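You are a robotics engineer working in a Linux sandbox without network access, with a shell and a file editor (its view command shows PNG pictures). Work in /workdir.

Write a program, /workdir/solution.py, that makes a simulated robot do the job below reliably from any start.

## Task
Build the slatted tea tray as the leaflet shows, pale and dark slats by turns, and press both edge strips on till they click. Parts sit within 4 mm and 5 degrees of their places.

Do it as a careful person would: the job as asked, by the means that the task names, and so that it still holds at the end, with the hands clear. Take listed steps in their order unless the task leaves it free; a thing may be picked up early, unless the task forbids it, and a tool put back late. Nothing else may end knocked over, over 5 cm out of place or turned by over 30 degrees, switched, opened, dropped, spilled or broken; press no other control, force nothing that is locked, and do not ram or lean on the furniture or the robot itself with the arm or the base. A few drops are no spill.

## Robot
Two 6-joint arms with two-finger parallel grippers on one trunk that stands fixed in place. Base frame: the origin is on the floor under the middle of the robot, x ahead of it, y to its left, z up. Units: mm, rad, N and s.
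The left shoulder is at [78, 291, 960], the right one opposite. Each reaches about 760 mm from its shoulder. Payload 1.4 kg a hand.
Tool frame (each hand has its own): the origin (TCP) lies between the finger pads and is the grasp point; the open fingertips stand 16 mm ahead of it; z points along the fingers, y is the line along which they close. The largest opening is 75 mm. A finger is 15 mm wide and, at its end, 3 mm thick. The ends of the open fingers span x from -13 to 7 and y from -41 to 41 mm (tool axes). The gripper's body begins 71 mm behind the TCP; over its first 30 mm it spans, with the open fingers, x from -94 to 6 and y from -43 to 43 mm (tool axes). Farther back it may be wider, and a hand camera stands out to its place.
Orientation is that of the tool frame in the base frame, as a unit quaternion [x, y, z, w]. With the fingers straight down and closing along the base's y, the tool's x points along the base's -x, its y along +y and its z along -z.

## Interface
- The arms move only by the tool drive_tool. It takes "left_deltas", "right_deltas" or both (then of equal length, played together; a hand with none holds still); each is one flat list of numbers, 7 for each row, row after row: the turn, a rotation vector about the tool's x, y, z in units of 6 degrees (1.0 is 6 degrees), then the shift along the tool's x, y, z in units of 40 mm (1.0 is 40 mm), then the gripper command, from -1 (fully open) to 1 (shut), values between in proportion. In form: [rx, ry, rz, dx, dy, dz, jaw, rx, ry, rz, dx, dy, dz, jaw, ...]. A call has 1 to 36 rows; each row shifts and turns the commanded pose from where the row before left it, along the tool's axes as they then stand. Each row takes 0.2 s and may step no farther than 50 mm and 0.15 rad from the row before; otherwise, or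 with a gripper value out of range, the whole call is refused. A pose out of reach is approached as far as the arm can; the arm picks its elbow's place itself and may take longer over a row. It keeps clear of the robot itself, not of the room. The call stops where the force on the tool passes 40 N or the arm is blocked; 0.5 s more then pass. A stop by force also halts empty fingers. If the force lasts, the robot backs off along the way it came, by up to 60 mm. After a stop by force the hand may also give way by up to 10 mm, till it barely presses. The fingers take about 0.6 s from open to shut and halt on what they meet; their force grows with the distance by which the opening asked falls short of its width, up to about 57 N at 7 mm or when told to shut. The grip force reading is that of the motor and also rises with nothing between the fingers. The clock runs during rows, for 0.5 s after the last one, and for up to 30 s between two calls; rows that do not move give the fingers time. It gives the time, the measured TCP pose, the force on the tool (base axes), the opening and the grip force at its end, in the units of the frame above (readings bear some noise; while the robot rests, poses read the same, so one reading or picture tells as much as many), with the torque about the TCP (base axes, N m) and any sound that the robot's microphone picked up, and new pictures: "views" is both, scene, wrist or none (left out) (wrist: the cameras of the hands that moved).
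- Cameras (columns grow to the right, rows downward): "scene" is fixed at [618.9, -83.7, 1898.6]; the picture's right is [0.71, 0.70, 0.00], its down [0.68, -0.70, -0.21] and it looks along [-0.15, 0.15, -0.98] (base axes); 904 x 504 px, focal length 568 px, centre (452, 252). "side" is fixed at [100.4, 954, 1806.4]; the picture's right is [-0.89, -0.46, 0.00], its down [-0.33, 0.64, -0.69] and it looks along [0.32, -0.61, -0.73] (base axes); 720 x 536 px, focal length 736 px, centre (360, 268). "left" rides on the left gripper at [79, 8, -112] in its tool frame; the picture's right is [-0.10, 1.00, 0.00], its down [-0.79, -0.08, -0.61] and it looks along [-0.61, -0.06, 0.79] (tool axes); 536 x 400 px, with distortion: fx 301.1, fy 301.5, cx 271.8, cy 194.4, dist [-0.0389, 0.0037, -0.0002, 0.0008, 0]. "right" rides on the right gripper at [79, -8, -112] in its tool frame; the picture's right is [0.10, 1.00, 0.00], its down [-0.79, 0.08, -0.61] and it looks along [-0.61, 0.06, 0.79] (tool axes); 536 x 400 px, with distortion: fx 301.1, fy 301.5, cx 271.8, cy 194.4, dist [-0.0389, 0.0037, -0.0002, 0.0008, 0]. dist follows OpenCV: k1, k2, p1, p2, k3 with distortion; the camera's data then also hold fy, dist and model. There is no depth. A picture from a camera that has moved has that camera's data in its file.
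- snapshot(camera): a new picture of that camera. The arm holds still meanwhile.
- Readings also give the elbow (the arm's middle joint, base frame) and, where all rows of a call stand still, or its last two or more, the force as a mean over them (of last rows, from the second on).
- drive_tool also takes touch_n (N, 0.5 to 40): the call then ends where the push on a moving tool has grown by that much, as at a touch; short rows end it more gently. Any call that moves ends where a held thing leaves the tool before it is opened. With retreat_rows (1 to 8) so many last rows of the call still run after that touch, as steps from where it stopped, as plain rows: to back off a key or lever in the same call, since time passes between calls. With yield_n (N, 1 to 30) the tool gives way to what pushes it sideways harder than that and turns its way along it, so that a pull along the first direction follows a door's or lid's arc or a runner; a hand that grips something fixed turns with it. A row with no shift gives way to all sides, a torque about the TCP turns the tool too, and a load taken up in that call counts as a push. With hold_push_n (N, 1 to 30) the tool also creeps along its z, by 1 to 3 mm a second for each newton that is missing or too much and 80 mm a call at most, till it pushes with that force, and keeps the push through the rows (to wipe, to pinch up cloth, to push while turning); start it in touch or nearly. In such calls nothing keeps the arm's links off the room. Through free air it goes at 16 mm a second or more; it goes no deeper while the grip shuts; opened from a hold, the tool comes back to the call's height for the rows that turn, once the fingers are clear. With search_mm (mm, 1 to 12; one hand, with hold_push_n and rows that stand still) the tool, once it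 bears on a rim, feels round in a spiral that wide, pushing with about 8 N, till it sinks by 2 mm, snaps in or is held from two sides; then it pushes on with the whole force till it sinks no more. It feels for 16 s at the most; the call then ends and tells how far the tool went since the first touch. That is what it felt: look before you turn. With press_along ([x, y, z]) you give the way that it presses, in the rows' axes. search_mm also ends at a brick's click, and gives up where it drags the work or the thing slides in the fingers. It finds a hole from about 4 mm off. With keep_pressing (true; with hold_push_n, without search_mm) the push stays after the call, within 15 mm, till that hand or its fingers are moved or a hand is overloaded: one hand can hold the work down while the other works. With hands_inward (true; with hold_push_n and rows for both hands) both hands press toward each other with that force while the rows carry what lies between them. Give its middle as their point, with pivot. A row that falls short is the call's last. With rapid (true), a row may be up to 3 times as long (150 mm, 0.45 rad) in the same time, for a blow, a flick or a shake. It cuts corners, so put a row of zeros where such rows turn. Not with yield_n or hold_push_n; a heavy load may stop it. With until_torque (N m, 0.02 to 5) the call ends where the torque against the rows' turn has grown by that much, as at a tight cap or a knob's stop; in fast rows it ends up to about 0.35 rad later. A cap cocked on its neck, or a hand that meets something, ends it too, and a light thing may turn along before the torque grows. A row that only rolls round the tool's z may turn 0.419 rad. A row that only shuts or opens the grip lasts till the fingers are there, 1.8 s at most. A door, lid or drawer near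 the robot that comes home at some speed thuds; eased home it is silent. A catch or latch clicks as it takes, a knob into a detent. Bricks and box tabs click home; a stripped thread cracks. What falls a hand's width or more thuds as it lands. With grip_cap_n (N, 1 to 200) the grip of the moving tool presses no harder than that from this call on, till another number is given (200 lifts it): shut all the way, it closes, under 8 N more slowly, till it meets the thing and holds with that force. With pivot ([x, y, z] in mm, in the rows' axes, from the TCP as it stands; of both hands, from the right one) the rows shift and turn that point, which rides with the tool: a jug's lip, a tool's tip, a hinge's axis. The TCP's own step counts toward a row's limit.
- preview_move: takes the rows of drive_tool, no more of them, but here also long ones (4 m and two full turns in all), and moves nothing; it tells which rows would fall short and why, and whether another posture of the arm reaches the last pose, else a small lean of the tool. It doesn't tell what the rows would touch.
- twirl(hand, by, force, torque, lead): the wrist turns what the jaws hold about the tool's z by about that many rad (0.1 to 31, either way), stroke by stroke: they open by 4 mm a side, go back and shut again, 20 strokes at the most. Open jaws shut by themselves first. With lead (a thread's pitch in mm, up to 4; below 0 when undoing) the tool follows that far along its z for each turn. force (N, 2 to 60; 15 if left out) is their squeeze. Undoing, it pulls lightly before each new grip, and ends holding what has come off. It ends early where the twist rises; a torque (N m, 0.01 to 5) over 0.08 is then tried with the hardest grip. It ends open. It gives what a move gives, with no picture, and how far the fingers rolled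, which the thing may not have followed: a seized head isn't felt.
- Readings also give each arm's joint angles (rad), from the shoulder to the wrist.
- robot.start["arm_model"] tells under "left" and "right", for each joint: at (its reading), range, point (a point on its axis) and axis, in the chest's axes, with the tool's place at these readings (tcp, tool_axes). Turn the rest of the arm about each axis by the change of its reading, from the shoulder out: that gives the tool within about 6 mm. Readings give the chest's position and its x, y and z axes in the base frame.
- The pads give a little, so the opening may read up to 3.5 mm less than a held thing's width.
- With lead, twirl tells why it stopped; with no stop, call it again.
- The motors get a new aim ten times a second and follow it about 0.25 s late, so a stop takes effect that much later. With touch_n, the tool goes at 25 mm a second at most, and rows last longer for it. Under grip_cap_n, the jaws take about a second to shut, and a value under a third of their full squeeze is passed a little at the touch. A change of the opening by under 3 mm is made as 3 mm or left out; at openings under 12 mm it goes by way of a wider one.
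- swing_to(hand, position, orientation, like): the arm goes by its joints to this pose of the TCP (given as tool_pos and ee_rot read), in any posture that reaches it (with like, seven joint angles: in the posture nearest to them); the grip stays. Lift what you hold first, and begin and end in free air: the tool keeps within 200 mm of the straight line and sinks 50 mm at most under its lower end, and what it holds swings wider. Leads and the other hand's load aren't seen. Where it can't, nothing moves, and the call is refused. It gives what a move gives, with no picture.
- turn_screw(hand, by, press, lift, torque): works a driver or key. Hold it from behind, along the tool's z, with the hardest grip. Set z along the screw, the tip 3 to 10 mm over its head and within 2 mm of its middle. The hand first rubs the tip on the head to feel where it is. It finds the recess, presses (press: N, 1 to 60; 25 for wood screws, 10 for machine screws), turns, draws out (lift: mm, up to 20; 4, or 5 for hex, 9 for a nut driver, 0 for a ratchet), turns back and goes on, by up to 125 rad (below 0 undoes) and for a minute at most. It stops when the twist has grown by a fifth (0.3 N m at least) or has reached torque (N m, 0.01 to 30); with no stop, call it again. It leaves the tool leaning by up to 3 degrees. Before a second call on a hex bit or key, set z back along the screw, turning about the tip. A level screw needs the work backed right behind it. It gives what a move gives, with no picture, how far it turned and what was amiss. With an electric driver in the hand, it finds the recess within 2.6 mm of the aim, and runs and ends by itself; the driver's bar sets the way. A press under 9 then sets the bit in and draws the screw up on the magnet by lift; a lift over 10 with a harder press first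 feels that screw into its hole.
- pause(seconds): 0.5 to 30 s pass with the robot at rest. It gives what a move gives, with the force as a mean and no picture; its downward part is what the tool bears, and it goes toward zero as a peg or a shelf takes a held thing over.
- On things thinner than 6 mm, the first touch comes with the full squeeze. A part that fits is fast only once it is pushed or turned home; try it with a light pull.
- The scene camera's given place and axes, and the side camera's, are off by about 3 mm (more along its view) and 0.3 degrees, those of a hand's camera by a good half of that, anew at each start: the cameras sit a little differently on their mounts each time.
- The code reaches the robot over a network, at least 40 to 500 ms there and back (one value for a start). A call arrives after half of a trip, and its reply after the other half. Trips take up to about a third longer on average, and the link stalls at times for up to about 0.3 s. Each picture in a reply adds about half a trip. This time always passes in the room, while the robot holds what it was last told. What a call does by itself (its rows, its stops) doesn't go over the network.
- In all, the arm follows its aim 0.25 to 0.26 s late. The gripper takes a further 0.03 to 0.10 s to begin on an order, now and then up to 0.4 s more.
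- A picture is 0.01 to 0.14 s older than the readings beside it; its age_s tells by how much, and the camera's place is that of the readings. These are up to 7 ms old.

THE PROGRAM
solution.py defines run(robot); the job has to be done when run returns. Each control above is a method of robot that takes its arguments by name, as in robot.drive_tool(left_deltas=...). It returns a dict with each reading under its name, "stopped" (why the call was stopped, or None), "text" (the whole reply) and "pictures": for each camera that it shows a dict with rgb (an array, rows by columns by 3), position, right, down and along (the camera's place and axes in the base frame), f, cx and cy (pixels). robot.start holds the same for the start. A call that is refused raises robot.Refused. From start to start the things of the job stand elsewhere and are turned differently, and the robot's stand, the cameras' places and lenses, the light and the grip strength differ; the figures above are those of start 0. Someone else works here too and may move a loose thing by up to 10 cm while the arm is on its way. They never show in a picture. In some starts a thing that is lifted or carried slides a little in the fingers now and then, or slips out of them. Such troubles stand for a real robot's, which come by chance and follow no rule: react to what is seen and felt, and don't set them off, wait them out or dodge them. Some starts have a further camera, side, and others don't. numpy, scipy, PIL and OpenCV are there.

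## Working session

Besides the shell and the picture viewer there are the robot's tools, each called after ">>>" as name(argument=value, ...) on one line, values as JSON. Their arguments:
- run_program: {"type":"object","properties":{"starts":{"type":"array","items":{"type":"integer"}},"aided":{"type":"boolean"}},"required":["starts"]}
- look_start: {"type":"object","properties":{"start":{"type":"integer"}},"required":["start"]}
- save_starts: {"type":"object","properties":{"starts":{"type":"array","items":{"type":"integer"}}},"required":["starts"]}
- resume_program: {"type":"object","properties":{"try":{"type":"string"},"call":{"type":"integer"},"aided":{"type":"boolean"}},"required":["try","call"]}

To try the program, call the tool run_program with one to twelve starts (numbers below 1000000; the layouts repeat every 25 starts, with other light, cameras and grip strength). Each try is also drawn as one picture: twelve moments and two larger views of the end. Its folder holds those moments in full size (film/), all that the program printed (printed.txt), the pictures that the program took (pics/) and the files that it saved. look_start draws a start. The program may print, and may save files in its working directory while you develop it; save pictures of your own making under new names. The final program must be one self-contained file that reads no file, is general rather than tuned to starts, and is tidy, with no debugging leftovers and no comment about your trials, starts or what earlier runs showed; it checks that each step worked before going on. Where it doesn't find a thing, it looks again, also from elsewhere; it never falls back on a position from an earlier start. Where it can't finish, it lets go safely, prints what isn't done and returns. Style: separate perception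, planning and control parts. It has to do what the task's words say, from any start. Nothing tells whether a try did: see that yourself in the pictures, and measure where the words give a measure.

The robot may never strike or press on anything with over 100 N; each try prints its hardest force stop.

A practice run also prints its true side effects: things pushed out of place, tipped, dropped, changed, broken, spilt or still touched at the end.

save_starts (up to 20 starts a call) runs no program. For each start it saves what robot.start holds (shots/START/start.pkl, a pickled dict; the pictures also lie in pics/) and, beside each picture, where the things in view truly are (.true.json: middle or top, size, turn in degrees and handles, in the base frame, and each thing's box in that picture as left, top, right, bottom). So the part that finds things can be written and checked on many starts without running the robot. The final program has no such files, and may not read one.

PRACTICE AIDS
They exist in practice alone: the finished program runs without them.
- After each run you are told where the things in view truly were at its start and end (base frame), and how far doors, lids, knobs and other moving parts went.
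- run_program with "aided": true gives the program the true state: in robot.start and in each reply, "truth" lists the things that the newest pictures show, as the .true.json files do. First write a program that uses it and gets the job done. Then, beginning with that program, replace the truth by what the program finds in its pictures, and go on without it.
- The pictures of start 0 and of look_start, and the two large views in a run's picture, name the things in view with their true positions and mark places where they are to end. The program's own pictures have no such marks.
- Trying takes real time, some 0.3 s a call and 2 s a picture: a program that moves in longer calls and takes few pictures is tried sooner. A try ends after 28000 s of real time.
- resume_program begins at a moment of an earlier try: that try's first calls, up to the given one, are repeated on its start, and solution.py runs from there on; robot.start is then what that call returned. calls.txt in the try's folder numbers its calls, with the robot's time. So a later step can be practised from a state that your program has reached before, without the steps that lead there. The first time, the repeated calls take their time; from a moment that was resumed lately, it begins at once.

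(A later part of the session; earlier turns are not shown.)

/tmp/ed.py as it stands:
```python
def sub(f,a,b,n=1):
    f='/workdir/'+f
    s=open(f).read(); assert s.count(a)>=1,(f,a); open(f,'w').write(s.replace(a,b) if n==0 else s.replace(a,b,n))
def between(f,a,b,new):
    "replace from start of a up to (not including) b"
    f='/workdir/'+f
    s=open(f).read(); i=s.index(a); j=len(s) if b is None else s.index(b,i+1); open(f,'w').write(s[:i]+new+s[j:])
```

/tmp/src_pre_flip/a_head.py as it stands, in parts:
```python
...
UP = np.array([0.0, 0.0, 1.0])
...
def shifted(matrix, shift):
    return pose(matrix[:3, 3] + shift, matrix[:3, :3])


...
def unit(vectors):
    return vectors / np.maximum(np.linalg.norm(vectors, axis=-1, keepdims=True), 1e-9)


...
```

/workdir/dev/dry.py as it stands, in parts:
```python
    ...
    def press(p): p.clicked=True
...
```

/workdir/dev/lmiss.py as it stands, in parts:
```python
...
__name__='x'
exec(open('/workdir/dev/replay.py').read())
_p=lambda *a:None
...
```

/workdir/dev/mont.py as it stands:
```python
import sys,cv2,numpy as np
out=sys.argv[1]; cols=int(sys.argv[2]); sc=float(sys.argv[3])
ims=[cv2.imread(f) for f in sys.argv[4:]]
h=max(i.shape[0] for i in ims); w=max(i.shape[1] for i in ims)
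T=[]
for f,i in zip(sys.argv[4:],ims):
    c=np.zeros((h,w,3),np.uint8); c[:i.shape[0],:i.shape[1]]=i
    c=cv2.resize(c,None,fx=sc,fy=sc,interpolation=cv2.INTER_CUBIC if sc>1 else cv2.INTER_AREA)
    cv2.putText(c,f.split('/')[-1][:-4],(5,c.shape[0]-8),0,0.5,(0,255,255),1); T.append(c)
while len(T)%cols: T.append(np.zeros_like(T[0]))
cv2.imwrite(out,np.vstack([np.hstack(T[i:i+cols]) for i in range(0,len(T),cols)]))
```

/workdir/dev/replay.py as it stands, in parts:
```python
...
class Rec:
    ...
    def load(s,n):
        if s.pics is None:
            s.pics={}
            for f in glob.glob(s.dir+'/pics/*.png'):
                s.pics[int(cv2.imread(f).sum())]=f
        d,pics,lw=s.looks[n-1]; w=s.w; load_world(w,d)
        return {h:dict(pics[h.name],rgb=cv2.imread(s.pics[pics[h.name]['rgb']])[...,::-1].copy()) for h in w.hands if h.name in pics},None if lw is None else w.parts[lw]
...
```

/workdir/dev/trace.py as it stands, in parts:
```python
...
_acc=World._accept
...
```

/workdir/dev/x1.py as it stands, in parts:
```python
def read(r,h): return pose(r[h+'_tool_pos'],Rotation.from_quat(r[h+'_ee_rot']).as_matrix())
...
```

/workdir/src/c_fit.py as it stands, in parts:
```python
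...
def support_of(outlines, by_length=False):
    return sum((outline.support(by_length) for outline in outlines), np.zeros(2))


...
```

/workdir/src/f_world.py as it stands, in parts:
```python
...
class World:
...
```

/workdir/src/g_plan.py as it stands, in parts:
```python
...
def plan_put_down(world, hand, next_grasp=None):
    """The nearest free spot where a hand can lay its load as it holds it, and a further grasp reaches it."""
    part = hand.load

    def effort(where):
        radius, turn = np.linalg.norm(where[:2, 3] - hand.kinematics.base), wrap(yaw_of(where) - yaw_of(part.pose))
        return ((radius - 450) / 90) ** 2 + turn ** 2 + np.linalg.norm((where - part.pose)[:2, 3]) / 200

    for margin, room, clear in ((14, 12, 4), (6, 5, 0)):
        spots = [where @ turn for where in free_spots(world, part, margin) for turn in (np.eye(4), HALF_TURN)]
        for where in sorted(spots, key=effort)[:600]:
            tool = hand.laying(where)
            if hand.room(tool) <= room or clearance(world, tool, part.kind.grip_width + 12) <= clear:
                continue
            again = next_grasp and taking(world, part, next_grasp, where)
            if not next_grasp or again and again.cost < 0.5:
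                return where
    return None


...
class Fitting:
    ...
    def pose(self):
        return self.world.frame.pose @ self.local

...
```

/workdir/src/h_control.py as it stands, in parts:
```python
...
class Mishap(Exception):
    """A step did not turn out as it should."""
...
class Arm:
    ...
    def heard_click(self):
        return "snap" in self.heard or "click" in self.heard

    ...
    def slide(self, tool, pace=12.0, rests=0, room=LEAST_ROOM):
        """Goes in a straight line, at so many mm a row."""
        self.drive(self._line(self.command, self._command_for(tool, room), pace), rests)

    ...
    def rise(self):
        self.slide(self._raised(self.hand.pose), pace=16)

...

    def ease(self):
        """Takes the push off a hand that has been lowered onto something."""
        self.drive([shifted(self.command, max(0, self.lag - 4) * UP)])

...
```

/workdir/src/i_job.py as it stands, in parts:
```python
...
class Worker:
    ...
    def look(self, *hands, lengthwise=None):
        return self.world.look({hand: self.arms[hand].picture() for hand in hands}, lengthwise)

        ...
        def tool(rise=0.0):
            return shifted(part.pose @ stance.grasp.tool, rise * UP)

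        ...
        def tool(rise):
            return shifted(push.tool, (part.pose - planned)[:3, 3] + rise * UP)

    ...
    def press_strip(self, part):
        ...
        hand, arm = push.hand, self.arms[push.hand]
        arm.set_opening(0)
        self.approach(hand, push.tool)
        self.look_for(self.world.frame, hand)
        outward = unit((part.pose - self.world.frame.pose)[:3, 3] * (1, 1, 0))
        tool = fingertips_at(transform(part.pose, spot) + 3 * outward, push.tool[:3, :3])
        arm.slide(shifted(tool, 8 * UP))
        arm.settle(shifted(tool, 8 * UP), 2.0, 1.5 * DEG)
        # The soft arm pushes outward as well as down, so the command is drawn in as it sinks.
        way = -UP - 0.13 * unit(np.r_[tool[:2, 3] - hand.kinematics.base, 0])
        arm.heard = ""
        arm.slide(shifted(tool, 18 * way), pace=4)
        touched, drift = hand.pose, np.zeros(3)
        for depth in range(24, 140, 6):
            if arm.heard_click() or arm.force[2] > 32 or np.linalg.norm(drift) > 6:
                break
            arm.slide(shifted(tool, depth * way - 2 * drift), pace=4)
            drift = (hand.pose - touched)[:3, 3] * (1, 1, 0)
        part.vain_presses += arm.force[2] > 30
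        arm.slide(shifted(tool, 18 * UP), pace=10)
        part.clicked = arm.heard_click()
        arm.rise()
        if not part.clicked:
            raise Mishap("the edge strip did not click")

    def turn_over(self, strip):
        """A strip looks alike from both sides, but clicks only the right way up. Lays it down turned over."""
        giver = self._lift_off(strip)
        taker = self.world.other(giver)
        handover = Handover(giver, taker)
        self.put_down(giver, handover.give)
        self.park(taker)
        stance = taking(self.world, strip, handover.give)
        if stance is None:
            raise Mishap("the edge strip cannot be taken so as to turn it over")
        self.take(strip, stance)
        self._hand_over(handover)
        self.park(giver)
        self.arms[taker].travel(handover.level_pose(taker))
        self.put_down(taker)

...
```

View /tmp/m.jpg

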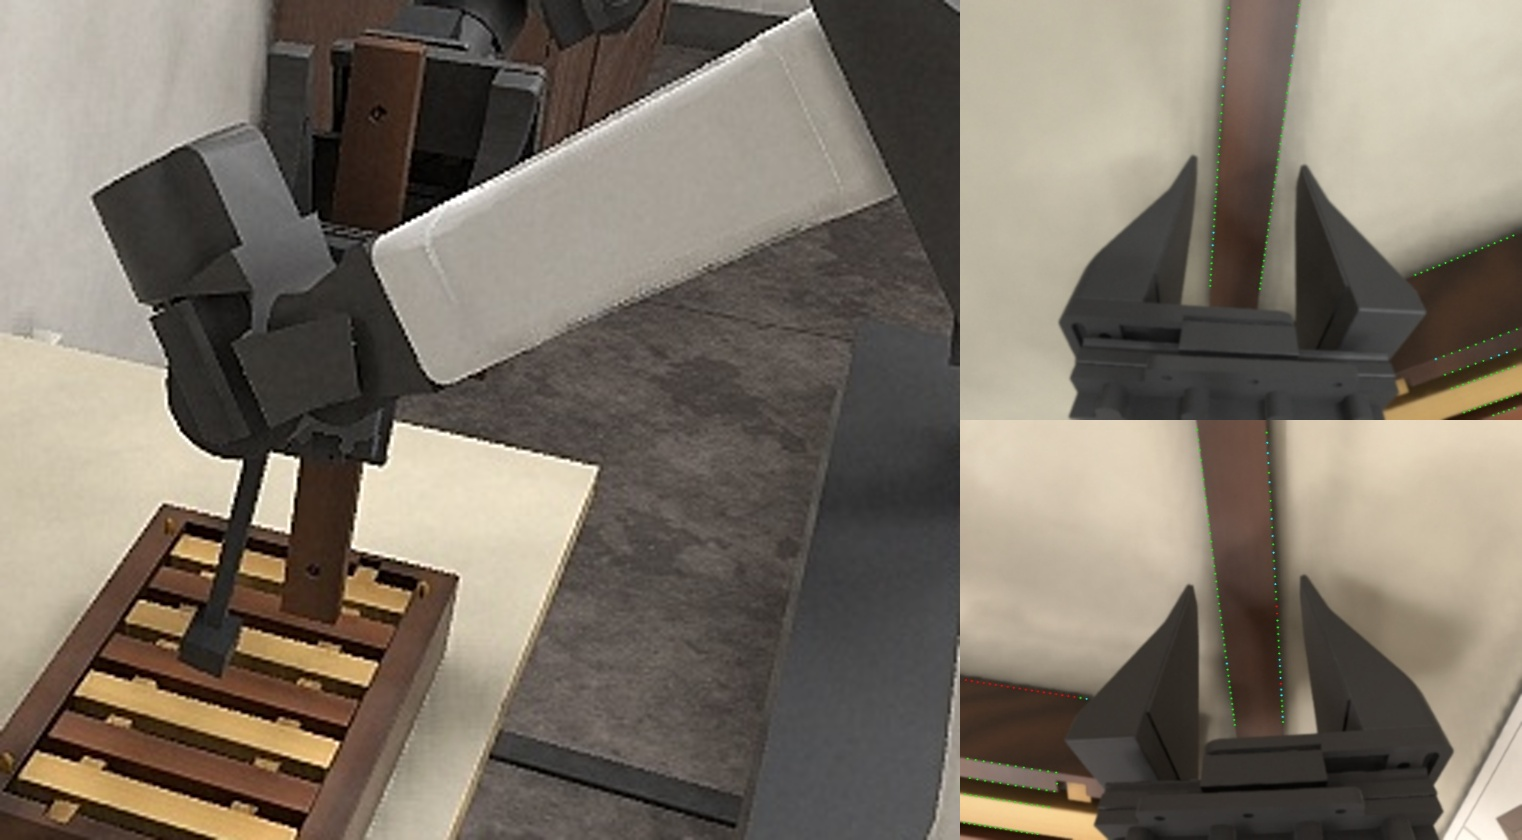

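```bash
cd /workdir; cat > /tmp/e5.py <<'E'
import sys; sys.path.insert(0,'/workdir/dev')
from ed import *
sub('src/g_plan.py','for margin, room, clear in ((14, 12, 4), (6, 5, 0)):','for margin, room, clear in ((48, 12, 4), (14, 12, 4), (6, 5, 0)):')
between('src/i_job.py','''        # The soft arm pushes outward as well''','''    def turn_over(self, strip):''','''        arm.heard = ""
        try:
            part.vain_presses += arm.press(tool)
            arm.slide(shifted(tool, 18 * UP), pace=10)
        finally:
            part.clicked = arm.heard_click()
        arm.rise()
        if not part.clicked:
            raise Mishap("the edge strip did not click")

''')
sub('src/h_control.py','''    def ease(self):''','''    def press(self, tool):
        """Presses down from a pose, harder and harder, till a click. Tells whether it came to the whole force.

        The soft arm pushes outward as well as down, so the command is drawn in as it sinks.
        """
        way = -UP - 0.13 * unit(np.r_[tool[:2, 3] - self.hand.kinematics.base, 0])
        self.slide(shifted(tool, 18 * way), pace=4)
        touched, drift = self.hand.pose, np.zeros(3)
        for depth in range(24, 140, 6):
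            if self.heard_click() or np.linalg.norm(drift) > 6:
                break
            if self.force[2] > (32 if self.lag < 75 else 29):
                return True
            self.slide(shifted(tool, depth * way - 2 * drift), pace=4)
            drift = (self.hand.pose - touched)[:3, 3] * (1, 1, 0)
        return False

    def ease(self):''')
E
python3 /tmp/e5.py; python3 dev/summ.py 050_start148 | grep -B1 -A2 '!' | head -14 | cut -c1-220;  python3 dev/summ.py 050_start14 | grep -B1 -A2 '!the [eb]' | head -14 | cut -c1-220
```

```text
L20 strip(401 108|-88) left off0 p15 ->(346 580|90) plNone | 45s c13 in0 w0 lk7-10  HIGH FAILED9
L40 pull_frame (475 72|90) | 15s c1 in0 w0 lk11-12  HIGH !the frame is not where it was
L46 recover | 13s c5 in0 w0 lk 
L54 pull_frame (476 59|90) | 32s c10 in0 w0 lk13-14 
--
L135 bearer(541 288|0) left off0 p10 ->(469 60 775|-90) pl0 | 53s c20 in1 w1 lk28-33 
L166 bearer(557 329|1) left off0 p10 ->(389 60 775|-89) pl1 | 50s c19 in1 w1 lk34-39  !the bearer has shifted in the fingers
L197 recover | 47s c14 in0 w0 lk40-41 
L217 bearer(562 200|-90) left off18 p15 ->(388 60 775|-90) pl1 | 66s c22 in1 w0 lk42-47 
--
L721 strip(435 -210|30) right off40 p30 ->(505 60 800|89) pl0 | 55s c21 in1 w1 lk127-132 
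L753 press_strip strip(505 60 800|90) | 44s c20 in0 w0 lk133-133  !left arm: stopped in row 1 (left hand): the arm was b
L777 recover | 12s c5 in0 w0 lk 
L785 press_strip strip(505 60 800|90) | 38s c18 in0 w0 lk134-134  !left arm: stopped in row 3 (left hand): the arm was b
L56 pan(537 402|3) left off8 p25 ->(493 17 752|-90) pl0 | 79s c34 in1 w5 lk13-19  seat[1.5 2.3 -1.3 1.5 0.9 -1.6]
L105 strip(355 35|89) left off0 p15 ->(508 346|0) plNone | 5s c1 in0 w0 lk20-21  FAILED20 FAILED21 !the edge strip is not where it was
L110 recover | 20s c6 in0 w0 lk 
L119 strip(355 36|-90) left off0 p15 ->(508 346|0) plNone | 38s c14 in0 w0 lk22-25 
L140 pull_frame (418 16|-90) | 23s c11 in0 w0 lk26-27 
L154 bearer(496 287|4) left off0 p10 ->(390 12 775|-89) pl0 | 9s c2 in0 w0 lk28-30  !the bearer is not where it was
L161 recover | 11s c5 in0 w0 lk 
L169 bearer(411 247|4) left off18 p10 ->(390 13 775|-89) pl0 | 62s c23 in1 w1 lk31-36 
--
L135 bearer(541 288|0) left off0 p10 ->(469 60 775|-90) pl0 | 53s c20 in1 w1 lk28-33 
L166 bearer(557 329|1) left off0 p10 ->(389 60 775|-89) pl1 | 50s c19 in1 w1 lk34-39  !the bearer has shifted in the fingers
L197 recover | 47s c14 in0 w0 lk40-41 
L217 bearer(562 200|-90) left off18 p15 ->(388 60 775|-90) pl1 | 66s c22 in1 w0 lk42-47 
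```

```bash
cd /workdir; sed -n 178,197p runs/050_start148/trace.txt | cut -c1-230; sed -n 105,108p runs/050_start14/trace.txt | cut -c1-200; sed -n 32,45p runs/050_start148/trace.txt | cut -c1-200; python3 dev/mont.py /tmp/m.jpg 2 0.55 runs/050_start148/look03[789].jpg runs/050_start14/look020.jpg runs/050_start148/look009.jpg runs/050_start148/look011.jpg
```

```text
 384.1 #187   . l [391.1  63.1 841.9] e [ 0.8  1.8 -5.1] [0.9 0.5 0.4] F [ 2.9 -1.1 -0.6] o11.2 [-1.8 -0.1 47.6 -1.8  3.4 52. ]
 384.1 #190   tool left [0.  0.1 0. ]
 384.1 #190   LOOK 36 ok l[0.1 0.2 1. ][-0.1 -0.   0. ] r[ 0.6 -0.2 -0.1][ 0. -0. -0.] grip[-0.7  0.   0.5][-0.5  0.5 -0.3] off[-2.5 -0.6 48.8 -2.5  0.8 51.1] M92 fr90 be92
 388.4 #191   . l [392.7  57.3 833.9] e [ 2.2 -1.1  0.8] [ 0.3 -0.   0.4] F [ 2.9 -0.7  1.5] o11.2 [ 4.2  3.2 38.   4.   3.7 46.7]
 389.8 #192   . l [389.3  59.6 826.8] e [1.8 0.5 0.3] [0.3 0.1 0.2] F [ 0.7 -1.8  1.9] o11.2 [ 1.9  0.4 30.9  1.7 -0.4 39.6]
 389.8 #195   LOOK 37 ok l[-0.5 -0.  -0.1][-0.1 -0.   0.1] r[-0.1  0.1 -0. ][-0. -0. -0.] grip[ 0. -0. -0.][-0.1 -0.1  0. ] off[ 1.9 -1.  30.6  1.7 -2.2 40.2] M86 fr87 be86
 389.8 #195   _work_in  
 394.3 #196    . l [389.9  58.7 813.4] e [ 2.2 -0.5  3.2] [-0.  -0.3  0. ] F [0.7 0.  1. ] o11.2 [ 3.   1.4 16.7  2.8  0.3 26.9]
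 395.7 #197    . l [390.   59.3 811.7] e [ 2.9 -3.8  5.9] [-1.3 -0.3 -0.2] F [-2.1  3.   2. ] o11.2 [ 2.3  1.6 16.1  2.2  0.1 24.2]
 395.7 #197    follow 
 399.8 #198     . l [390.7  59.  810.1] e [ 4.3 -6.6  4.3] [-1.5 -0.6  0. ] F [ 2.3 -0.8  1.1] o11.2 [ 2.6  1.7 14.1  2.5  1.7 22.9]
 401.3 #199    . l [388.2  61.7 818.5] e [ 3.2 -3.1 -2.1] [ 0.1 -0.6 -0.5] F [ 3.2 -2.8 -0.9] o11.2 [ 0.4  0.8 19.4 -0.  -2.5 34.5]
 402.9 #200    . l [390.4  62.4 808.5] e [ 2.5 -4.9  2.5] [-0.8 -0.4 -0.3] F [ 4.2 -2.  -0.6] o11.2 [-1.   1.4 14.3 -1.1  1.4 19.6]
 404.6 #201    . l [390.1  62.  798. ] e [ 4.7 -2.3  2.8] [-0.3 -0.7 -0.1] F [-0.3  0.2  0. ] o11.2 [-0.8  1.2  5.  -0.8  1.   7.8]
 406.3 #202    . l [389.9  61.7 792.8] e [ 5.1 -1.9  9.3] [ 0.1 -1.1 -0.1] F [ 1.3 -0.1  3. ] o11.2 [-0.6  1.3  0.7 -0.6  0.9  1.8]
 407.3 #203    . l [390.2  61.8 791.7] e [ 6.2 -1.1  9. ] [ 0.1 -1.1 -0.1] F [0.3 0.2 5.3] o11.2 [-0.7  1.4 -0.4 -0.7  1.2  0.7]
 407.3 #206   LOOK 38 ok l[-0.3  0.2 -0.2][-0.1 -0.  -0. ] r[-0.   0.1  0.3][-0.   0.  -0.1] grip[-0.  -0.1 -0. ][0.3 0.3 0.1] off[-1.1  0.4 -0.  -1.1  0.2  1. ] M53 fr84 dr69 be53
 407.3 #208   LOOK 39 ok l[-0.2  0.   0.1][-0.  0. -0.] r[-0.   0.   0.1][ 0.  0. -0.] grip[-0.  -0.1  0. ][0.3 0.3 0.1] off[-0.9  0.3 -0.  -0.9  0.2  0.9] M54 fr84 dr69 be54
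 407.3 #208   MISHAP the bearer has shifted in the fingers
 407.3 #208  recover
 218.4 #108  carry_out edge strip(355.4 35.7 740.0|89.5) left off0 p15 open48 ->(508.0 346.0 740.0|0.0) plNone c0.0/0.0
 223.8 #109   . l [357.8  41.4 850.6] e [0.4 3.2 6.5] [-0.3 -1.8  0.2] F [-8.   6.1 -1.4] o48.5 
 223.8 #113   LOOK 20 FAILED l[-0.9  0.9 -1.5][-0.4 -0.3  0. ] M0 fr0 dr0 ed0 pa0 pa0 da0 da0
 223.8 #114   LOOK 21 FAILED l[ 0.3 -1.2  1.7][0.5 0.2 0.1] M0 fr0 dr0 ed0 pa0 pa0 da0 da0
  93.2 #31   HIGH
 107.2 #33   . l [348.4 577.6 844.2] e [2.3 1.  0.4] [-0.3  0.  -0.3] F [0.4 0.  1. ] o29.1 
 107.2 #35   LOOK 9 FAILED l[0. 0. 0.][0. 0. 0.] grip[-0.   1.  -0.4][-0.  -0.1 -0.1] M100 ed100
 110.8 #36   . l [345.4 575.  766.6] e [-0.4 -1.   1.4] [-0.3 -0.1  0. ] F [-0.1  0.6 -0.2] o29.1 
 112.4 #37   . l [346.3 577.6 759.3] e [0.3 1.4 4.5] [ 0.1 -0.2  0.1] F [-0.3  0.6  1.9] o29.1 
 114.0 #38   . l [348.1 578.8 759.9] e [2.1 2.6 5.1] [ 0.4 -0.7  0.1] F [-1.  -0.9  2.3] o40.2 
 116.4 #39   . l [346.7 577.8 839.6] e [-1.6 -1.2 -4.1] [-0.4  0.4  0.1] F [-0.6 -1.2 -4. ] o40.2 
 116.4 #41   LOOK 10 ok l[ 1.3 -0.1  2.4][-0.   0.3  0.1] M88 
 116.4 #41  pull_frame (475.2 72.6 740.0|90.0)
 116.4 #41   HIGH
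 131.9 #43   . l [481.  100.1 846. ] e [-1.8  1.6  2.4] [0.2 0.1 0.3] F [-3.9  1.4  0. ] o40.2 
 131.9 #45   LOOK 11 ok l[ 0.1 -1.6  2.5][ 0.3 -0.2 -0. ] fr17 pa50 da58
 131.9 #46   LOOK 12 ok l[ 0.4 -0.1  0.2][ 0.  -0.1 -0. ] fr17 pa53 da58
 131.9 #46   MISHAP the frame is not where it was
```

View /tmp/m.jpg

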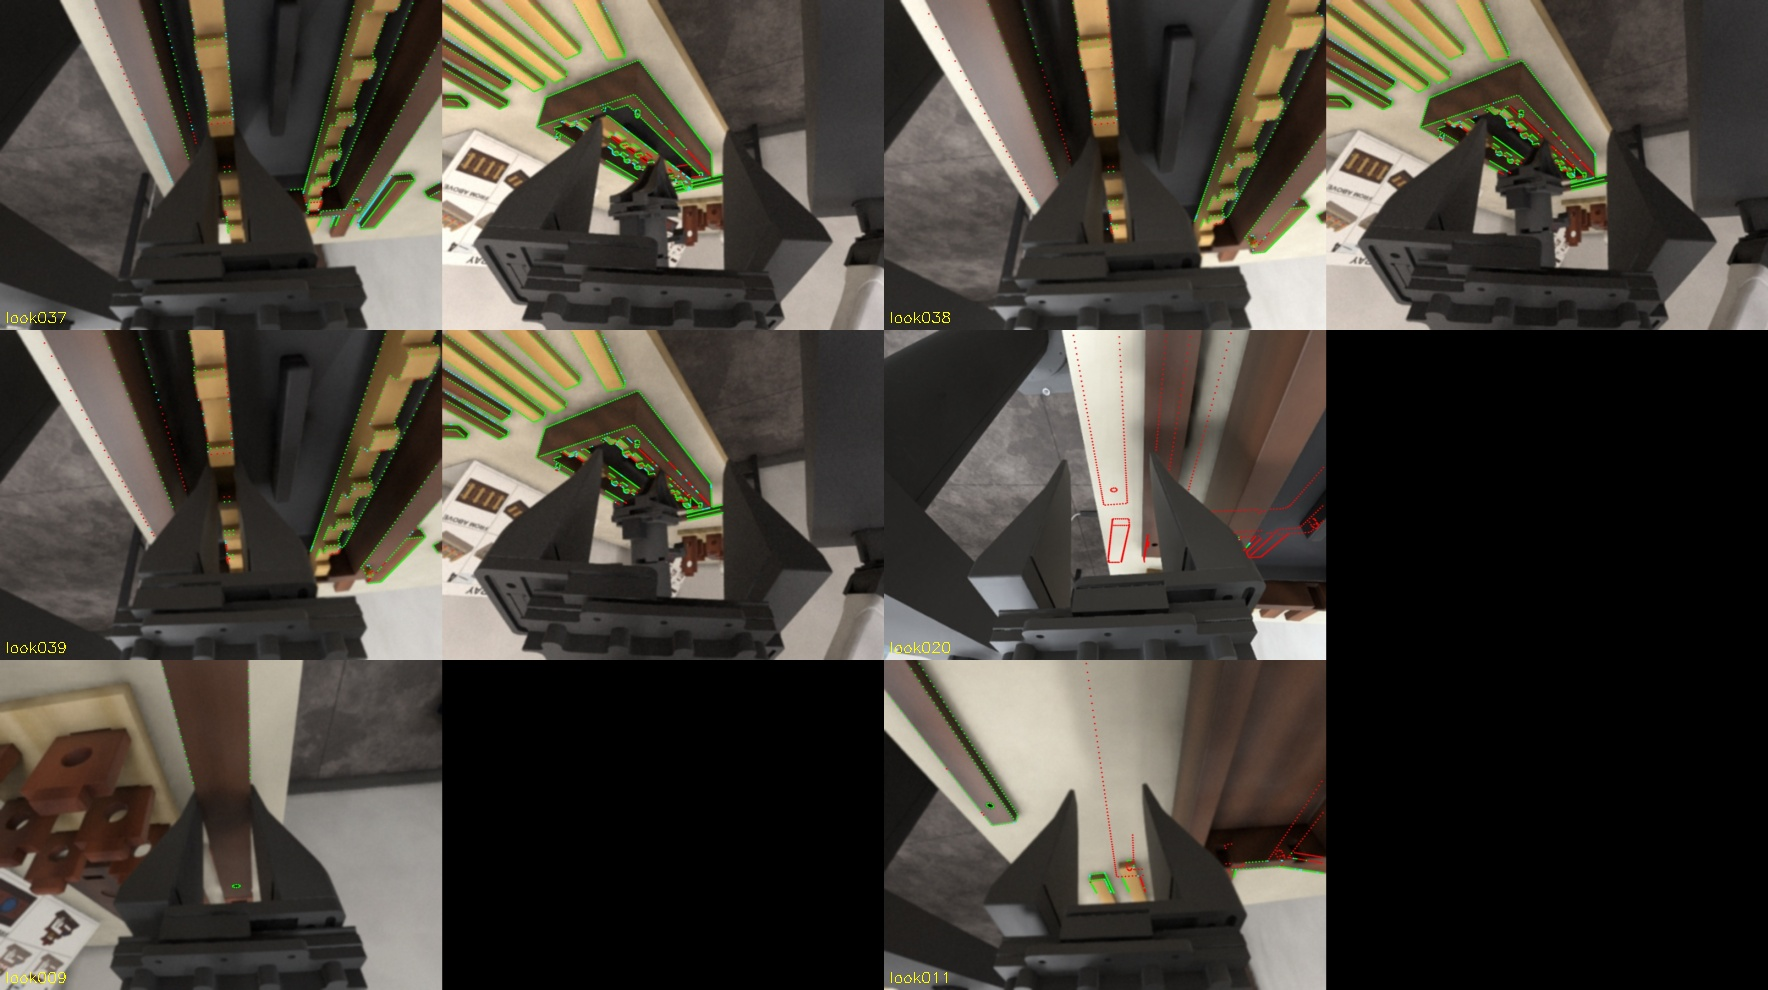

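```bash
cd /workdir; sed -n 100,118p runs/050_start14/trace.txt | cut -c1-210; sed -n 106,116p runs/050_start14/calls.txt; ls runs/050_start14/pics | grep png | sed -n 30,52p | tr '\n' ' '; python3 dev/mont.py /tmp/m.jpg 3 0.7 runs/050_start14/look0{19,20,21,22}.jpg
```

```text
 211.9 #102   LOOK 18 ok l[-1.5 -2.   0.4][-0.4  0.5  0.4] r[-0.  -0.3  0.2][0. 0. 0.] grip[-0.1 -0.1 -0.4][-0.1 -2.5  0.3] off[-3.9 -2.2  4.4 -3.9 -3.4  5.7] M78 fr95 dr78 be74
 214.9 #103   . l [492.6  27.8 782.4] e [-13.3   5.9   4.3] [ 1.6  2.1 -1.5] F [-10.5   5.6   2. ] o11.4 [-3.8 -2.1  4.3 -3.8 -3.1  6.6]
 216.4 #104   . l [496.8  24.8 780.5] e [-9.1  3.   2.1] [ 1.1  1.6 -0.6] F [-2.   0.9  0.8] o18.5 
 218.4 #105   . l [492.1  31.1 828.4] e [ -8.2   2.4 -13.5] [ 1.2  2.3 -0. ] F [ 4.9 -1.6 -1.1] o18.4  room3/4 q [ 27.5  70.6   0.   27.6  76.2  68.1 -57.9]
 218.4 #108   LOOK 19 ok l[-0.1  1.3 -3.5][-0.4 -0.7 -0.2] r[-0.1 -0.1  0.3][-0.  0.  0.] seat[ 1.5  2.3 -1.3  1.5  0.9 -1.6] M84 fr91 dr84* be74 da58
 218.4 #108  carry_out edge strip(355.4 35.7 740.0|89.5) left off0 p15 open48 ->(508.0 346.0 740.0|0.0) plNone c0.0/0.0
 223.8 #109   . l [357.8  41.4 850.6] e [0.4 3.2 6.5] [-0.3 -1.8  0.2] F [-8.   6.1 -1.4] o48.5 
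 223.8 #113   LOOK 20 FAILED l[-0.9  0.9 -1.5][-0.4 -0.3  0. ] M0 fr0 dr0 ed0 pa0 pa0 da0 da0
 223.8 #114   LOOK 21 FAILED l[ 0.3 -1.2  1.7][0.5 0.2 0.1] M0 fr0 dr0 ed0 pa0 pa0 da0 da0
 223.8 #114   MISHAP the edge strip is not where it was
 223.8 #114  recover
 227.0 #115   . l [356.   40.6 842.5] e [ 1.3 -1.   1.8] [-0.4 -0.5 -0. ] F [ 1.   0.1 -0.1] o48.5 
 227.9 #116   . l [355.6  41.2 842.5] e [-0.2  0.5 -0.9] [ 0.   0.2 -0. ] F [ 1.7 -1.5 -0.8] o48.5 
 228.9 #117   . r [ 349.8 -213.8  928.4] e [-0.6  0.4 -0.7] [-0.1  0.2  0. ] F [-2.9 -0.9 -0.7] o75.0 
 229.8 #118   . r [ 349.6 -213.5  928.6] e [-0.3  0.6  0.2] [-0.  0.  0.] F [-0.3 -1.8 -0.1] o75.0 
 229.8 #118   survey
 237.5 #119    . l [174.3 521.2 988.5] e [-1.8 -0.3 -0.7] [-0.4  0.1 -0.3] F [ 0.4 -1.6 -1.2] o48.5  room6/6 q [-58.2   3.    0.   99.8  79.1  89.2   3.3]
 244.1 #120    . r [ 179.4 -519.5  990.1] e [ 1.4  1.3 -0.6] [0.1 0.1 0.3] F [ 2.4 -2.6  1.8] o75.0 
 244.1 #122    SURVEY frame(493.8 17.2 740.0|-90.7) seated edge strip(320.2 451.1 740.0|89.5) edge strip(355.7 36.1 740.0|-90.5) bearer(495.7 287.3 740.0|4.4) bearer(472.6 224.6 740.0|6.5) pale slat(457.8 -229.
106 218.7 s snapshot
107 219.0 s snapshot
108 219.3 s snapshot
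109 223.8 s drive_tool
110 224.0 s snapshot
111 224.3 s snapshot
112 224.6 s snapshot
113 225.0 s snapshot
114 225.6 s snapshot
115 227.0 s drive_tool
116 227.9 s drive_tool
098_left.png 099_left.png 100_right.png 105_left.png 106_left.png 107_right.png 124_left.png 125_left.png 126_right.png 127_right.png 131_left.png 132_left.png 133_right.png 136_left.png 137_left.png 138_left.png 139_left.png 140_left.png 148_scene.png 149_side.png 151_left.png 152_left.png 155_left.png 
```

View /tmp/m.jpg

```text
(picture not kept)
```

```bash
cd /workdir; python3 - <<'E'
import json,numpy as np
for n in (136,137,138,139,140,151):
    d=json.load(open('runs/050_start14/pics/%d_left.json'%n)); print(n,{k:np.round(v,2) for k,v in d.items() if k in('position','along','age_s')})
E
cat > /tmp/an4.py <<'E'
import glob,re,collections
C=collections.Counter(); bad=[]
for f in sorted(glob.glob('runs/0[45]*/trace.txt')):
    last=None
    for l in open(f):
        m=re.match(r' *([\d.]+) #(\d+) +(.*)',l)
        if not m: continue
        n=int(m[2])
        if m[3].startswith('LOOK') and last is not None:
            two=' r[' in m[3] and ' l[' in m[3]
            k=n-last-two
            if not two: C[k,'FAILED' in m[3]]+=1
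        if not m[3].startswith(('tool','SLID')): last=n
print(sorted(C.items()))
E
python3 /tmp/an4.py
```

```text
136 {'position': array([388.5, 149.9, 934.6]), 'along': array([-0.12, -0.77, -0.63]), 'age_s': np.float64(0.09)}
137 {'position': array([388.3, 149.5, 932.5]), 'along': array([-0.14, -0.76, -0.63]), 'age_s': np.float64(0.1)}
138 {'position': array([385.6, 151.5, 930.4]), 'along': array([-0.14, -0.76, -0.64]), 'age_s': np.float64(0.09)}
139 {'position': array([386. , 151.2, 930.6]), 'along': array([-0.14, -0.76, -0.64]), 'age_s': np.float64(0.08)}
140 {'position': array([386. , 151.3, 930.3]), 'along': array([-0.14, -0.76, -0.64]), 'age_s': np.float64(0.09)}
151 {'position': array([384. , 153. , 933.5]), 'along': array([-0.14, -0.77, -0.63]), 'age_s': np.float64(0.11)}
[((1, False), 832), ((1, True), 5), ((2, False), 329), ((2, True), 4), ((3, False), 3), ((4, True), 1)]
```

```bash
cd /workdir; sed -n '/^def support_of/,/^def /p' src/c_fit.py; grep -h "LOOK.*grip.*off" runs/04[24]*/trace.txt runs/050*/trace.txt runs/03[57]*/trace.txt | grep -o " M[0-9]* .*" | awk '{m=substr($1,2)+0; k=""; for(i=2;i<=NF;i++) if (substr($i,3)+0==m) k=substr($i,1,2); b=int(m/5)*5; C[k" "b]++} END{for(x in C) print x,C[x]}' | sort -k1,1 -k2,2n | awk '{printf "%s:%s=%s ",$1,$2,$3}'
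```

```text
def support_of(outlines, by_length=False):
    return sum((outline.support(by_length) for outline in outlines), np.zeros(2))


def fit(views, targets, bodies, nodes, reaches=((8, 5), (3, 2))):
be:50=4 be:55=5 be:60=8 be:65=3 be:70=18 be:75=16 be:80=16 be:85=41 be:90=68 be:95=62 da:65=6 da:70=20 da:75=50 da:80=50 da:85=99 da:90=56 da:95=14 dr:75=12 dr:80=15 dr:85=28 dr:90=35 dr:95=36 ed:55=1 ed:65=5 ed:70=20 ed:75=25 ed:80=43 ed:85=42 ed:90=45 ed:95=51 pa:60=1 pa:65=8 pa:70=24 pa:75=30 pa:80=56 pa:85=92 pa:90=97 pa:95=73 
```

```bash
cd /workdir; cat > /tmp/an5.py <<'E'
import glob,re,collections
C=collections.defaultdict(list)
for f in sorted(glob.glob('runs/03[357]*/trace.txt')+glob.glob('runs/0[45]*/trace.txt')):
    kind=None
    for l in open(f):
        m=re.search(r'carry_out ([a-z ]+)\(',l)
        if m: kind=m[1]
        m=re.search(r'LOOK (\d+) .*seat\[.* M(\d+)',l)
        if m and 'grip' not in l: C[kind].append((int(m[2]),f.split('/')[1],m[1]))
for k,v in C.items(): v.sort(); print(k,len(v),v[:6],v[len(v)//2][0])
E
python3 /tmp/an5.py; sed -n '/^class Outline/,/^def support_of/p' src/c_fit.py
```

```text
drip pan 42 [(72, '035_start35', '18'), (76, '035_start64', '26'), (77, '035_start33', '18'), (79, '044_start148', '19'), (80, '037_start42', '19'), (81, '037_start70', '23')] 85
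bearer 84 [(52, '044_start135', '28'), (57, '044_start135', '29'), (63, '050_start148', '47'), (64, '037_start42', '31'), (65, '033_start26', '32'), (65, '033_start31', '45')] 84
pale slat 164 [(65, '033_start31', '69'), (66, '033_start28', '42'), (66, '035_start35', '66'), (66, '044_start137', '70'), (67, '035_start33', '46'), (67, '037_start52', '53')] 84
dark slat 127 [(71, '050_start14', '73'), (72, '043_start118', '69'), (73, '035_start35', '72'), (74, '037_start70', '108'), (75, '033_start43', '71'), (75, '035_start64', '75')] 87
edge strip 83 [(70, '037_start45', '114'), (75, '037_start70', '114'), (77, '043_start105', '106'), (77, '044_start145', '127'), (79, '033_start43', '95'), (79, '043_start118', '100')] 83
class Outline:
    """The edge points of one body that one view should show, and the step in colour across each."""

    LEAST_CONTRAST = 18.0
    CLEAR_HUE_STEP = 0.25

    def __init__(self, view, body, bodies):
        self.view, self.body = view, body
        shape, place = body.shape, body.pose
        points = transform(place, shape.points)
        self.resting = np.outer(points[:, 2] < TABLE_Z + FEET_Z + 0.5, UP)
        sight = unit(view.node.pose[:3, 3] - points) @ place[:3, :3]
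        facing = np.maximum((sight * shape.first_faces).sum(1), (sight * shape.second_faces).sum(1))
        self.rows = np.flatnonzero((facing > 0.05) & view.contains(view.project(points)))
        self.contrast, self.hue_step = np.zeros((0, 3)), np.zeros((0, 2))
        if len(self.rows):
            self._keep_visible(points[self.rows], bodies)
        self.found = self.normals = np.zeros((len(self.rows), 2))
        self.weights = np.zeros(len(self.rows))

    def _keep_visible(self, points, bodies):
        view = self.view
        sight = points - view.node.pose[:3, 3]
        distance = np.linalg.norm(sight, axis=1)
        across = unit(np.cross(sight, self.body.shape.tangents[self.rows] @ self.body.pose[:3, :3].T))
        pixel = across * (distance / view.focal[0])[:, None]
        offsets = (-2.2, -0.3, 0.3, 2.2, 0.0)
        targets = np.vstack([points + offset * pixel for offset in offsets])
        share, material, normal = view.cast(targets, bodies)
        colour = expected_colour(material, normal).reshape(len(offsets), -1, 3)
        share, material = share.reshape(len(offsets), -1), material.reshape(len(offsets), -1)
        contrast = colour[2] - colour[1]
        size = np.linalg.norm(contrast, axis=1)
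        beside = np.linalg.norm(colour[0] - colour[1], axis=1) + np.linalg.norm(colour[3] - colour[2], axis=1)
        keep = ((1 - share[4]) * distance < 0.6) & (material != OTHER).all(axis=0) & (size > self.LEAST_CONTRAST)
        keep &= beside < 0.8 * size
        toward = view.project(points + pixel) - view.project(points)
        self.rows = self.rows[keep]
        flip = np.sign((self.geometry()[2] * toward[keep]).sum(1))
        self.contrast = contrast[keep] * flip[:, None]
        self.hue_step = (hue(colour[2]) - hue(colour[1]))[keep] * flip[:, None]

    def __len__(self):
        return len(self.rows)

    def points(self):
        """The points in the base frame. Edges that rest on the table show a little above it."""
        return transform(self.body.pose, self.body.shape.points[self.rows]) + self.resting[self.rows] * SINK

    def geometry(self):
        """The points in the base frame, their pixels, the edges' normals and spacing in pixels."""
        shape, place, points = self.body.shape, self.body.pose, self.points()
        pixels = self.view.project(points)
        along = (self.view.project(points + 0.1 * shape.tangents[self.rows] @ place[:3, :3].T) - pixels) * 10
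        return points, pixels, unit(along[:, ::-1] * (1, -1)), np.linalg.norm(along, axis=1)

    def response(self, reach):
        """How much the picture looks like the expected step, each half pixel along the normals.

        Shadows may turn a step in brightness round, so between unlike hues it is the hue that tells.
        """
        _, pixels, normals, spacing = self.geometry()
        offsets = np.arange(-reach - 1.5, reach + 1.51, 0.5)
        line = pixels[:, None] + offsets[:, None] * normals[:, None]
        along = (normals[:, ::-1] * (1, -1) * np.minimum(spacing / 3, 2.0)[:, None])[:, None]
        profile = sum(self.view.colours(line + k * along) for k in (-1, 0, 1)) / 3
        steps, hues = profile[:, 5:-1] - profile[:, 1:-5], hue(profile)
        size, hue_size = (np.linalg.norm(step, axis=1)[:, None] for step in (self.contrast, self.hue_step))
        agreement = np.einsum("nkc,nc->nk", hues[:, 6:] - hues[:, :-6], self.hue_step) / np.maximum(hue_size, 0.1) ** 2
        by_hue = hue_size > self.CLEAR_HUE_STEP
        steepness = np.where(by_hue, np.linalg.norm(steps, axis=2), np.einsum("nkc,nc->nk", steps, unit(self.contrast)))
        strength = steepness * np.where(by_hue, np.clip(2.5 * agreement - 0.25, -1, 1), 1)
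        size = np.where(by_hue, np.minimum(size, 60), size)
        return offsets[3:-3], strength / size, size[:, 0], steepness

    def measure(self, reach):
        """Seeks each point's edge within so many pixels."""
        _, pixels, self.normals, spacing = self.geometry()
        offsets, response, size, steepness = self.response(reach)
        middle = response[:, 1:-1]
        peaks = (middle >= response[:, :-2]) & (middle > response[:, 2:])
        peaks &= (middle > 0.1) & (middle * size[:, None] > 5)
        score = np.where(peaks, np.minimum(middle, 0.45) * np.exp(-(offsets[1:-1] / reach) ** 2), 0)
        rows, best = np.arange(len(self)), score.argmax(axis=1) + 1
        before, peak, after = (steepness[rows, best + k] for k in (-1, 0, 1))
        fine = np.clip(0.25 * (after - before) / np.maximum(2 * peak - before - after, 1e-6), -0.6, 0.6)
        self.found = pixels + (offsets[best] + fine)[:, None] * self.normals
        clearness = (score.max(axis=1) > 0) * np.clip(response[rows, best] * size / 30, 0, 1)
        self.weights = clearness * np.minimum(spacing / 6, 1) * (1 - 0.8 * self.resting[self.rows, 2])

    def misses(self):
        """How far, in pixels, each point lies from the edge found for it."""
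        return ((self.geometry()[1] - self.found) * self.normals).sum(1)

    def crosswise(self):
        """Which of the points lie on edges that tell the body's place along its length."""
        return np.abs(unit(self.body.shape.tangents[self.rows])[:, 0]) < 0.8

    def support(self, by_length=False):
        """How many points lie on an edge in the picture, and of how many. Faint edges count less.

        By length, so do points that crowd together in the picture, where blur hides fine edges.
        """
        found = (self.weights > 0) & (np.abs(self.misses()) < 1.2)
        worth = np.where(np.linalg.norm(self.hue_step, axis=1) > 0.1, 1.0, np.where(found, 0.3, 0.12))
        if by_length:
            worth *= np.minimum(self.geometry()[3] / 6, 1)
        return np.array([worth @ found, worth.sum()])

    def jacobians(self):
        """For each uncertain node, how the misses change with a step of it."""
        points = self.points()
        pixels = self.view.project(points)
        slope = np.stack([((self.view.project(points + 0.05 * axis) - pixels) * self.normals).sum(1) * 20
                          for axis in np.eye(3)], axis=1)
        of_body, of_view = self.body.node.chain(), self.view.node.chain()
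        for node in of_body + of_view:
            if node.information is not None and (node in of_body) != (node in of_view):
                place = node.pose
                local = slope @ place[:3, :3] * (1 if node in of_body else -1)
                yield node, np.c_[local, np.cross(transform(inverse(place), points), local)]


PIXEL_NOISE = 0.8


def adjust(outlines, nodes, tolerance):
    """One robust Gauss-Newton step on the nodes. Returns the posterior information matrix."""
    where = {node: slice(6 * k, 6 * k + 6) for k, node in enumerate(nodes)}
    information, gradient = np.zeros((6 * len(nodes),) * 2), np.zeros(6 * len(nodes))
    for node, block in where.items():
        information[block, block] += node.information
        gradient[block] += node.information @ step_between(node.mean, node.local)
    for outline in outlines:
        misses = outline.misses()
        weights = outline.weights / (1 + (misses / tolerance) ** 2) ** 2 / PIXEL_NOISE ** 2
        blocks = [(where[node], jacobian) for node, jacobian in outline.jacobians() if node in where]
        for block, jacobian in blocks:
            gradient[block] += jacobian.T @ (weights * misses)
            for other, second in blocks:
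                information[block, other] += jacobian.T @ (weights[:, None] * second)
    step = -np.linalg.solve(information, gradient)
    for node, block in where.items():
        node.local = node.local @ step_pose(step[block])
    return information


def outlines_of(views, targets, bodies):
    every = (Outline(view, body, bodies) for view in views for body in targets)
    return [outline for outline in every if len(outline)]


def support_of(outlines, by_length=False):
```

```bash
cd /workdir; cat > /tmp/v3.py <<'E'
__name__='x'
exec(open('/workdir/dev/replay.py').read())
_p=lambda *a:None
World.look=_lk; World._follow_slide=_fs
def acc(self,views,outlines,before):
    lw=G['lw']; out=[]
    for h,v in views.items():
        own=[o for o in outlines if o.body is lw and o.view is v]
        a,b=support_of(own),support_of(own,True); out.append('%s %.2f/%d  len %.2f/%d'%(h.name[0],a[0]/max(a[1],1e-9),a[1],b[0]/max(b[1],1e-9),b[1]))
    own=[o for o in outlines if o.body is lw]
    print(G['tag'],lw.kind.name,lw.state,' | '.join(out),'| all %.2f len %.2f'%(np.divide(*support_of(own)),np.divide(*support_of(own,True))))
    return _acc(self,views,outlines,before)
World._accept=acc; G={}
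for run,ns in (('044_start135',(27,28,29)),('050_start148',(37,38,39,46,47)),('037_start42',(30,31)),('033_start26',(31,32))):
    r=Rec(run)
    for n in ns:
        pics,lw=r.load(n); G.update(lw=lw,tag='%s %d'%(run,n)); r.w.look(pics,lw)
    for d in ((0,8,0),(0,0,10),(0,0,22),(18,0,0),(0,14,12)):
        pics,lw=r.load(ns[-1]); lw.node.local=lw.node.local@pose(d); G.update(lw=lw,tag='   moved %s'%(d,)); r.w.look(pics,lw)
E
python3 /tmp/v3.py
```

```text
044_start135 27 bearer held l 0.62/62  len 0.63/50 | r 0.95/169  len 0.94/40 | all 0.86 len 0.77
044_start135 28 bearer seated l 0.43/165  len 0.48/99 | r 0.60/216  len 0.64/51 | all 0.53 len 0.53
044_start135 29 bearer seated l 0.58/117  len 0.60/76 | r 0.58/216  len 0.62/51 | all 0.58 len 0.61
   moved (0, 8, 0) bearer seated l 0.38/88  len 0.38/54 | r 0.95/213  len 0.95/50 | all 0.78 len 0.65
   moved (0, 0, 10) bearer seated l 0.60/114  len 0.62/75 | r 0.66/216  len 0.68/51 | all 0.64 len 0.64
   moved (0, 0, 22) bearer seated l 0.61/109  len 0.65/73 | r 0.14/197  len 0.13/47 | all 0.31 len 0.44
   moved (18, 0, 0) bearer seated l 0.59/127  len 0.60/79 | r 0.74/212  len 0.71/50 | all 0.68 len 0.65
   moved (0, 14, 12) bearer seated l 0.00/59  len 0.00/47 | r 0.13/179  len 0.13/43 | all 0.10 len 0.06
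050_start148 37 bearer held l 0.92/61  len 0.94/50 | r 0.78/155  len 0.77/38 | all 0.82 len 0.87
050_start148 38 bearer held l 0.50/62  len 0.52/51 | r 0.52/166  len 0.54/40 | all 0.51 len 0.53
050_start148 39 bearer held l 0.46/62  len 0.48/51 | r 0.58/166  len 0.61/40 | all 0.55 len 0.54
050_start148 46 bearer held l 0.74/49  len 0.86/34 | r 0.55/163  len 0.57/40 | all 0.59 len 0.70
050_start148 47 bearer seated l 0.73/119  len 0.71/75 | r 0.58/217  len 0.64/52 | all 0.64 len 0.68
   moved (0, 8, 0) bearer seated l 0.81/92  len 0.88/53 | r 0.59/219  len 0.61/52 | all 0.66 len 0.75
   moved (0, 0, 10) bearer seated l 0.79/120  len 0.75/75 | r 0.59/214  len 0.63/51 | all 0.66 len 0.70
   moved (0, 0, 22) bearer seated l 0.58/111  len 0.61/70 | r 0.10/188  len 0.09/46 | all 0.28 len 0.40
   moved (18, 0, 0) bearer seated l 0.80/120  len 0.75/75 | r 0.57/215  len 0.58/50 | all 0.65 len 0.68
   moved (0, 14, 12) bearer seated l 0.00/57  len 0.00/45 | r 0.17/180  len 0.15/43 | all 0.13 len 0.07
037_start42 30 bearer held l 0.85/43  len 0.93/32 | r 0.79/168  len 0.82/40 | all 0.81 len 0.87
037_start42 31 bearer seated l 0.67/119  len 0.61/76 | r 0.63/212  len 0.66/50 | all 0.65 len 0.63
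   moved (0, 8, 0) bearer seated l 0.60/88  len 0.55/53 | r 0.72/208  len 0.72/49 | all 0.68 len 0.63
   moved (0, 0, 10) bearer seated l 0.71/119  len 0.64/77 | r 0.67/212  len 0.67/50 | all 0.68 len 0.65
   moved (0, 0, 22) bearer seated l 0.69/106  len 0.75/71 | r 0.12/185  len 0.11/45 | all 0.33 len 0.50
   moved (18, 0, 0) bearer seated l 0.69/116  len 0.65/73 | r 0.49/110  len 0.45/27 | all 0.59 len 0.59
   moved (0, 14, 12) bearer seated l 0.02/56  len 0.02/45 | r 0.14/168  len 0.13/40 | all 0.11 len 0.07
033_start26 31 bearer held l 0.93/38  len 0.93/30 | r 0.56/171  len 0.57/42 | all 0.62 len 0.73
033_start26 32 bearer seated l 0.76/119  len 0.71/76 | r 0.60/214  len 0.64/51 | all 0.66 len 0.69
   moved (0, 8, 0) bearer seated l 0.42/90  len 0.41/54 | r 0.71/216  len 0.71/52 | all 0.62 len 0.55
   moved (0, 0, 10) bearer seated l 0.68/119  len 0.63/76 | r 0.61/215  len 0.64/52 | all 0.63 len 0.63
   moved (0, 0, 22) bearer seated l 0.75/108  len 0.82/72 | r 0.11/192  len 0.09/47 | all 0.34 len 0.53
   moved (18, 0, 0) bearer seated l 0.66/118  len 0.63/73 | r 0.44/144  len 0.42/33 | all 0.54 len 0.56
   moved (0, 14, 12) bearer seated l 0.00/62  len 0.00/49 | r 0.19/180  len 0.17/43 | all 0.14 len 0.08
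```

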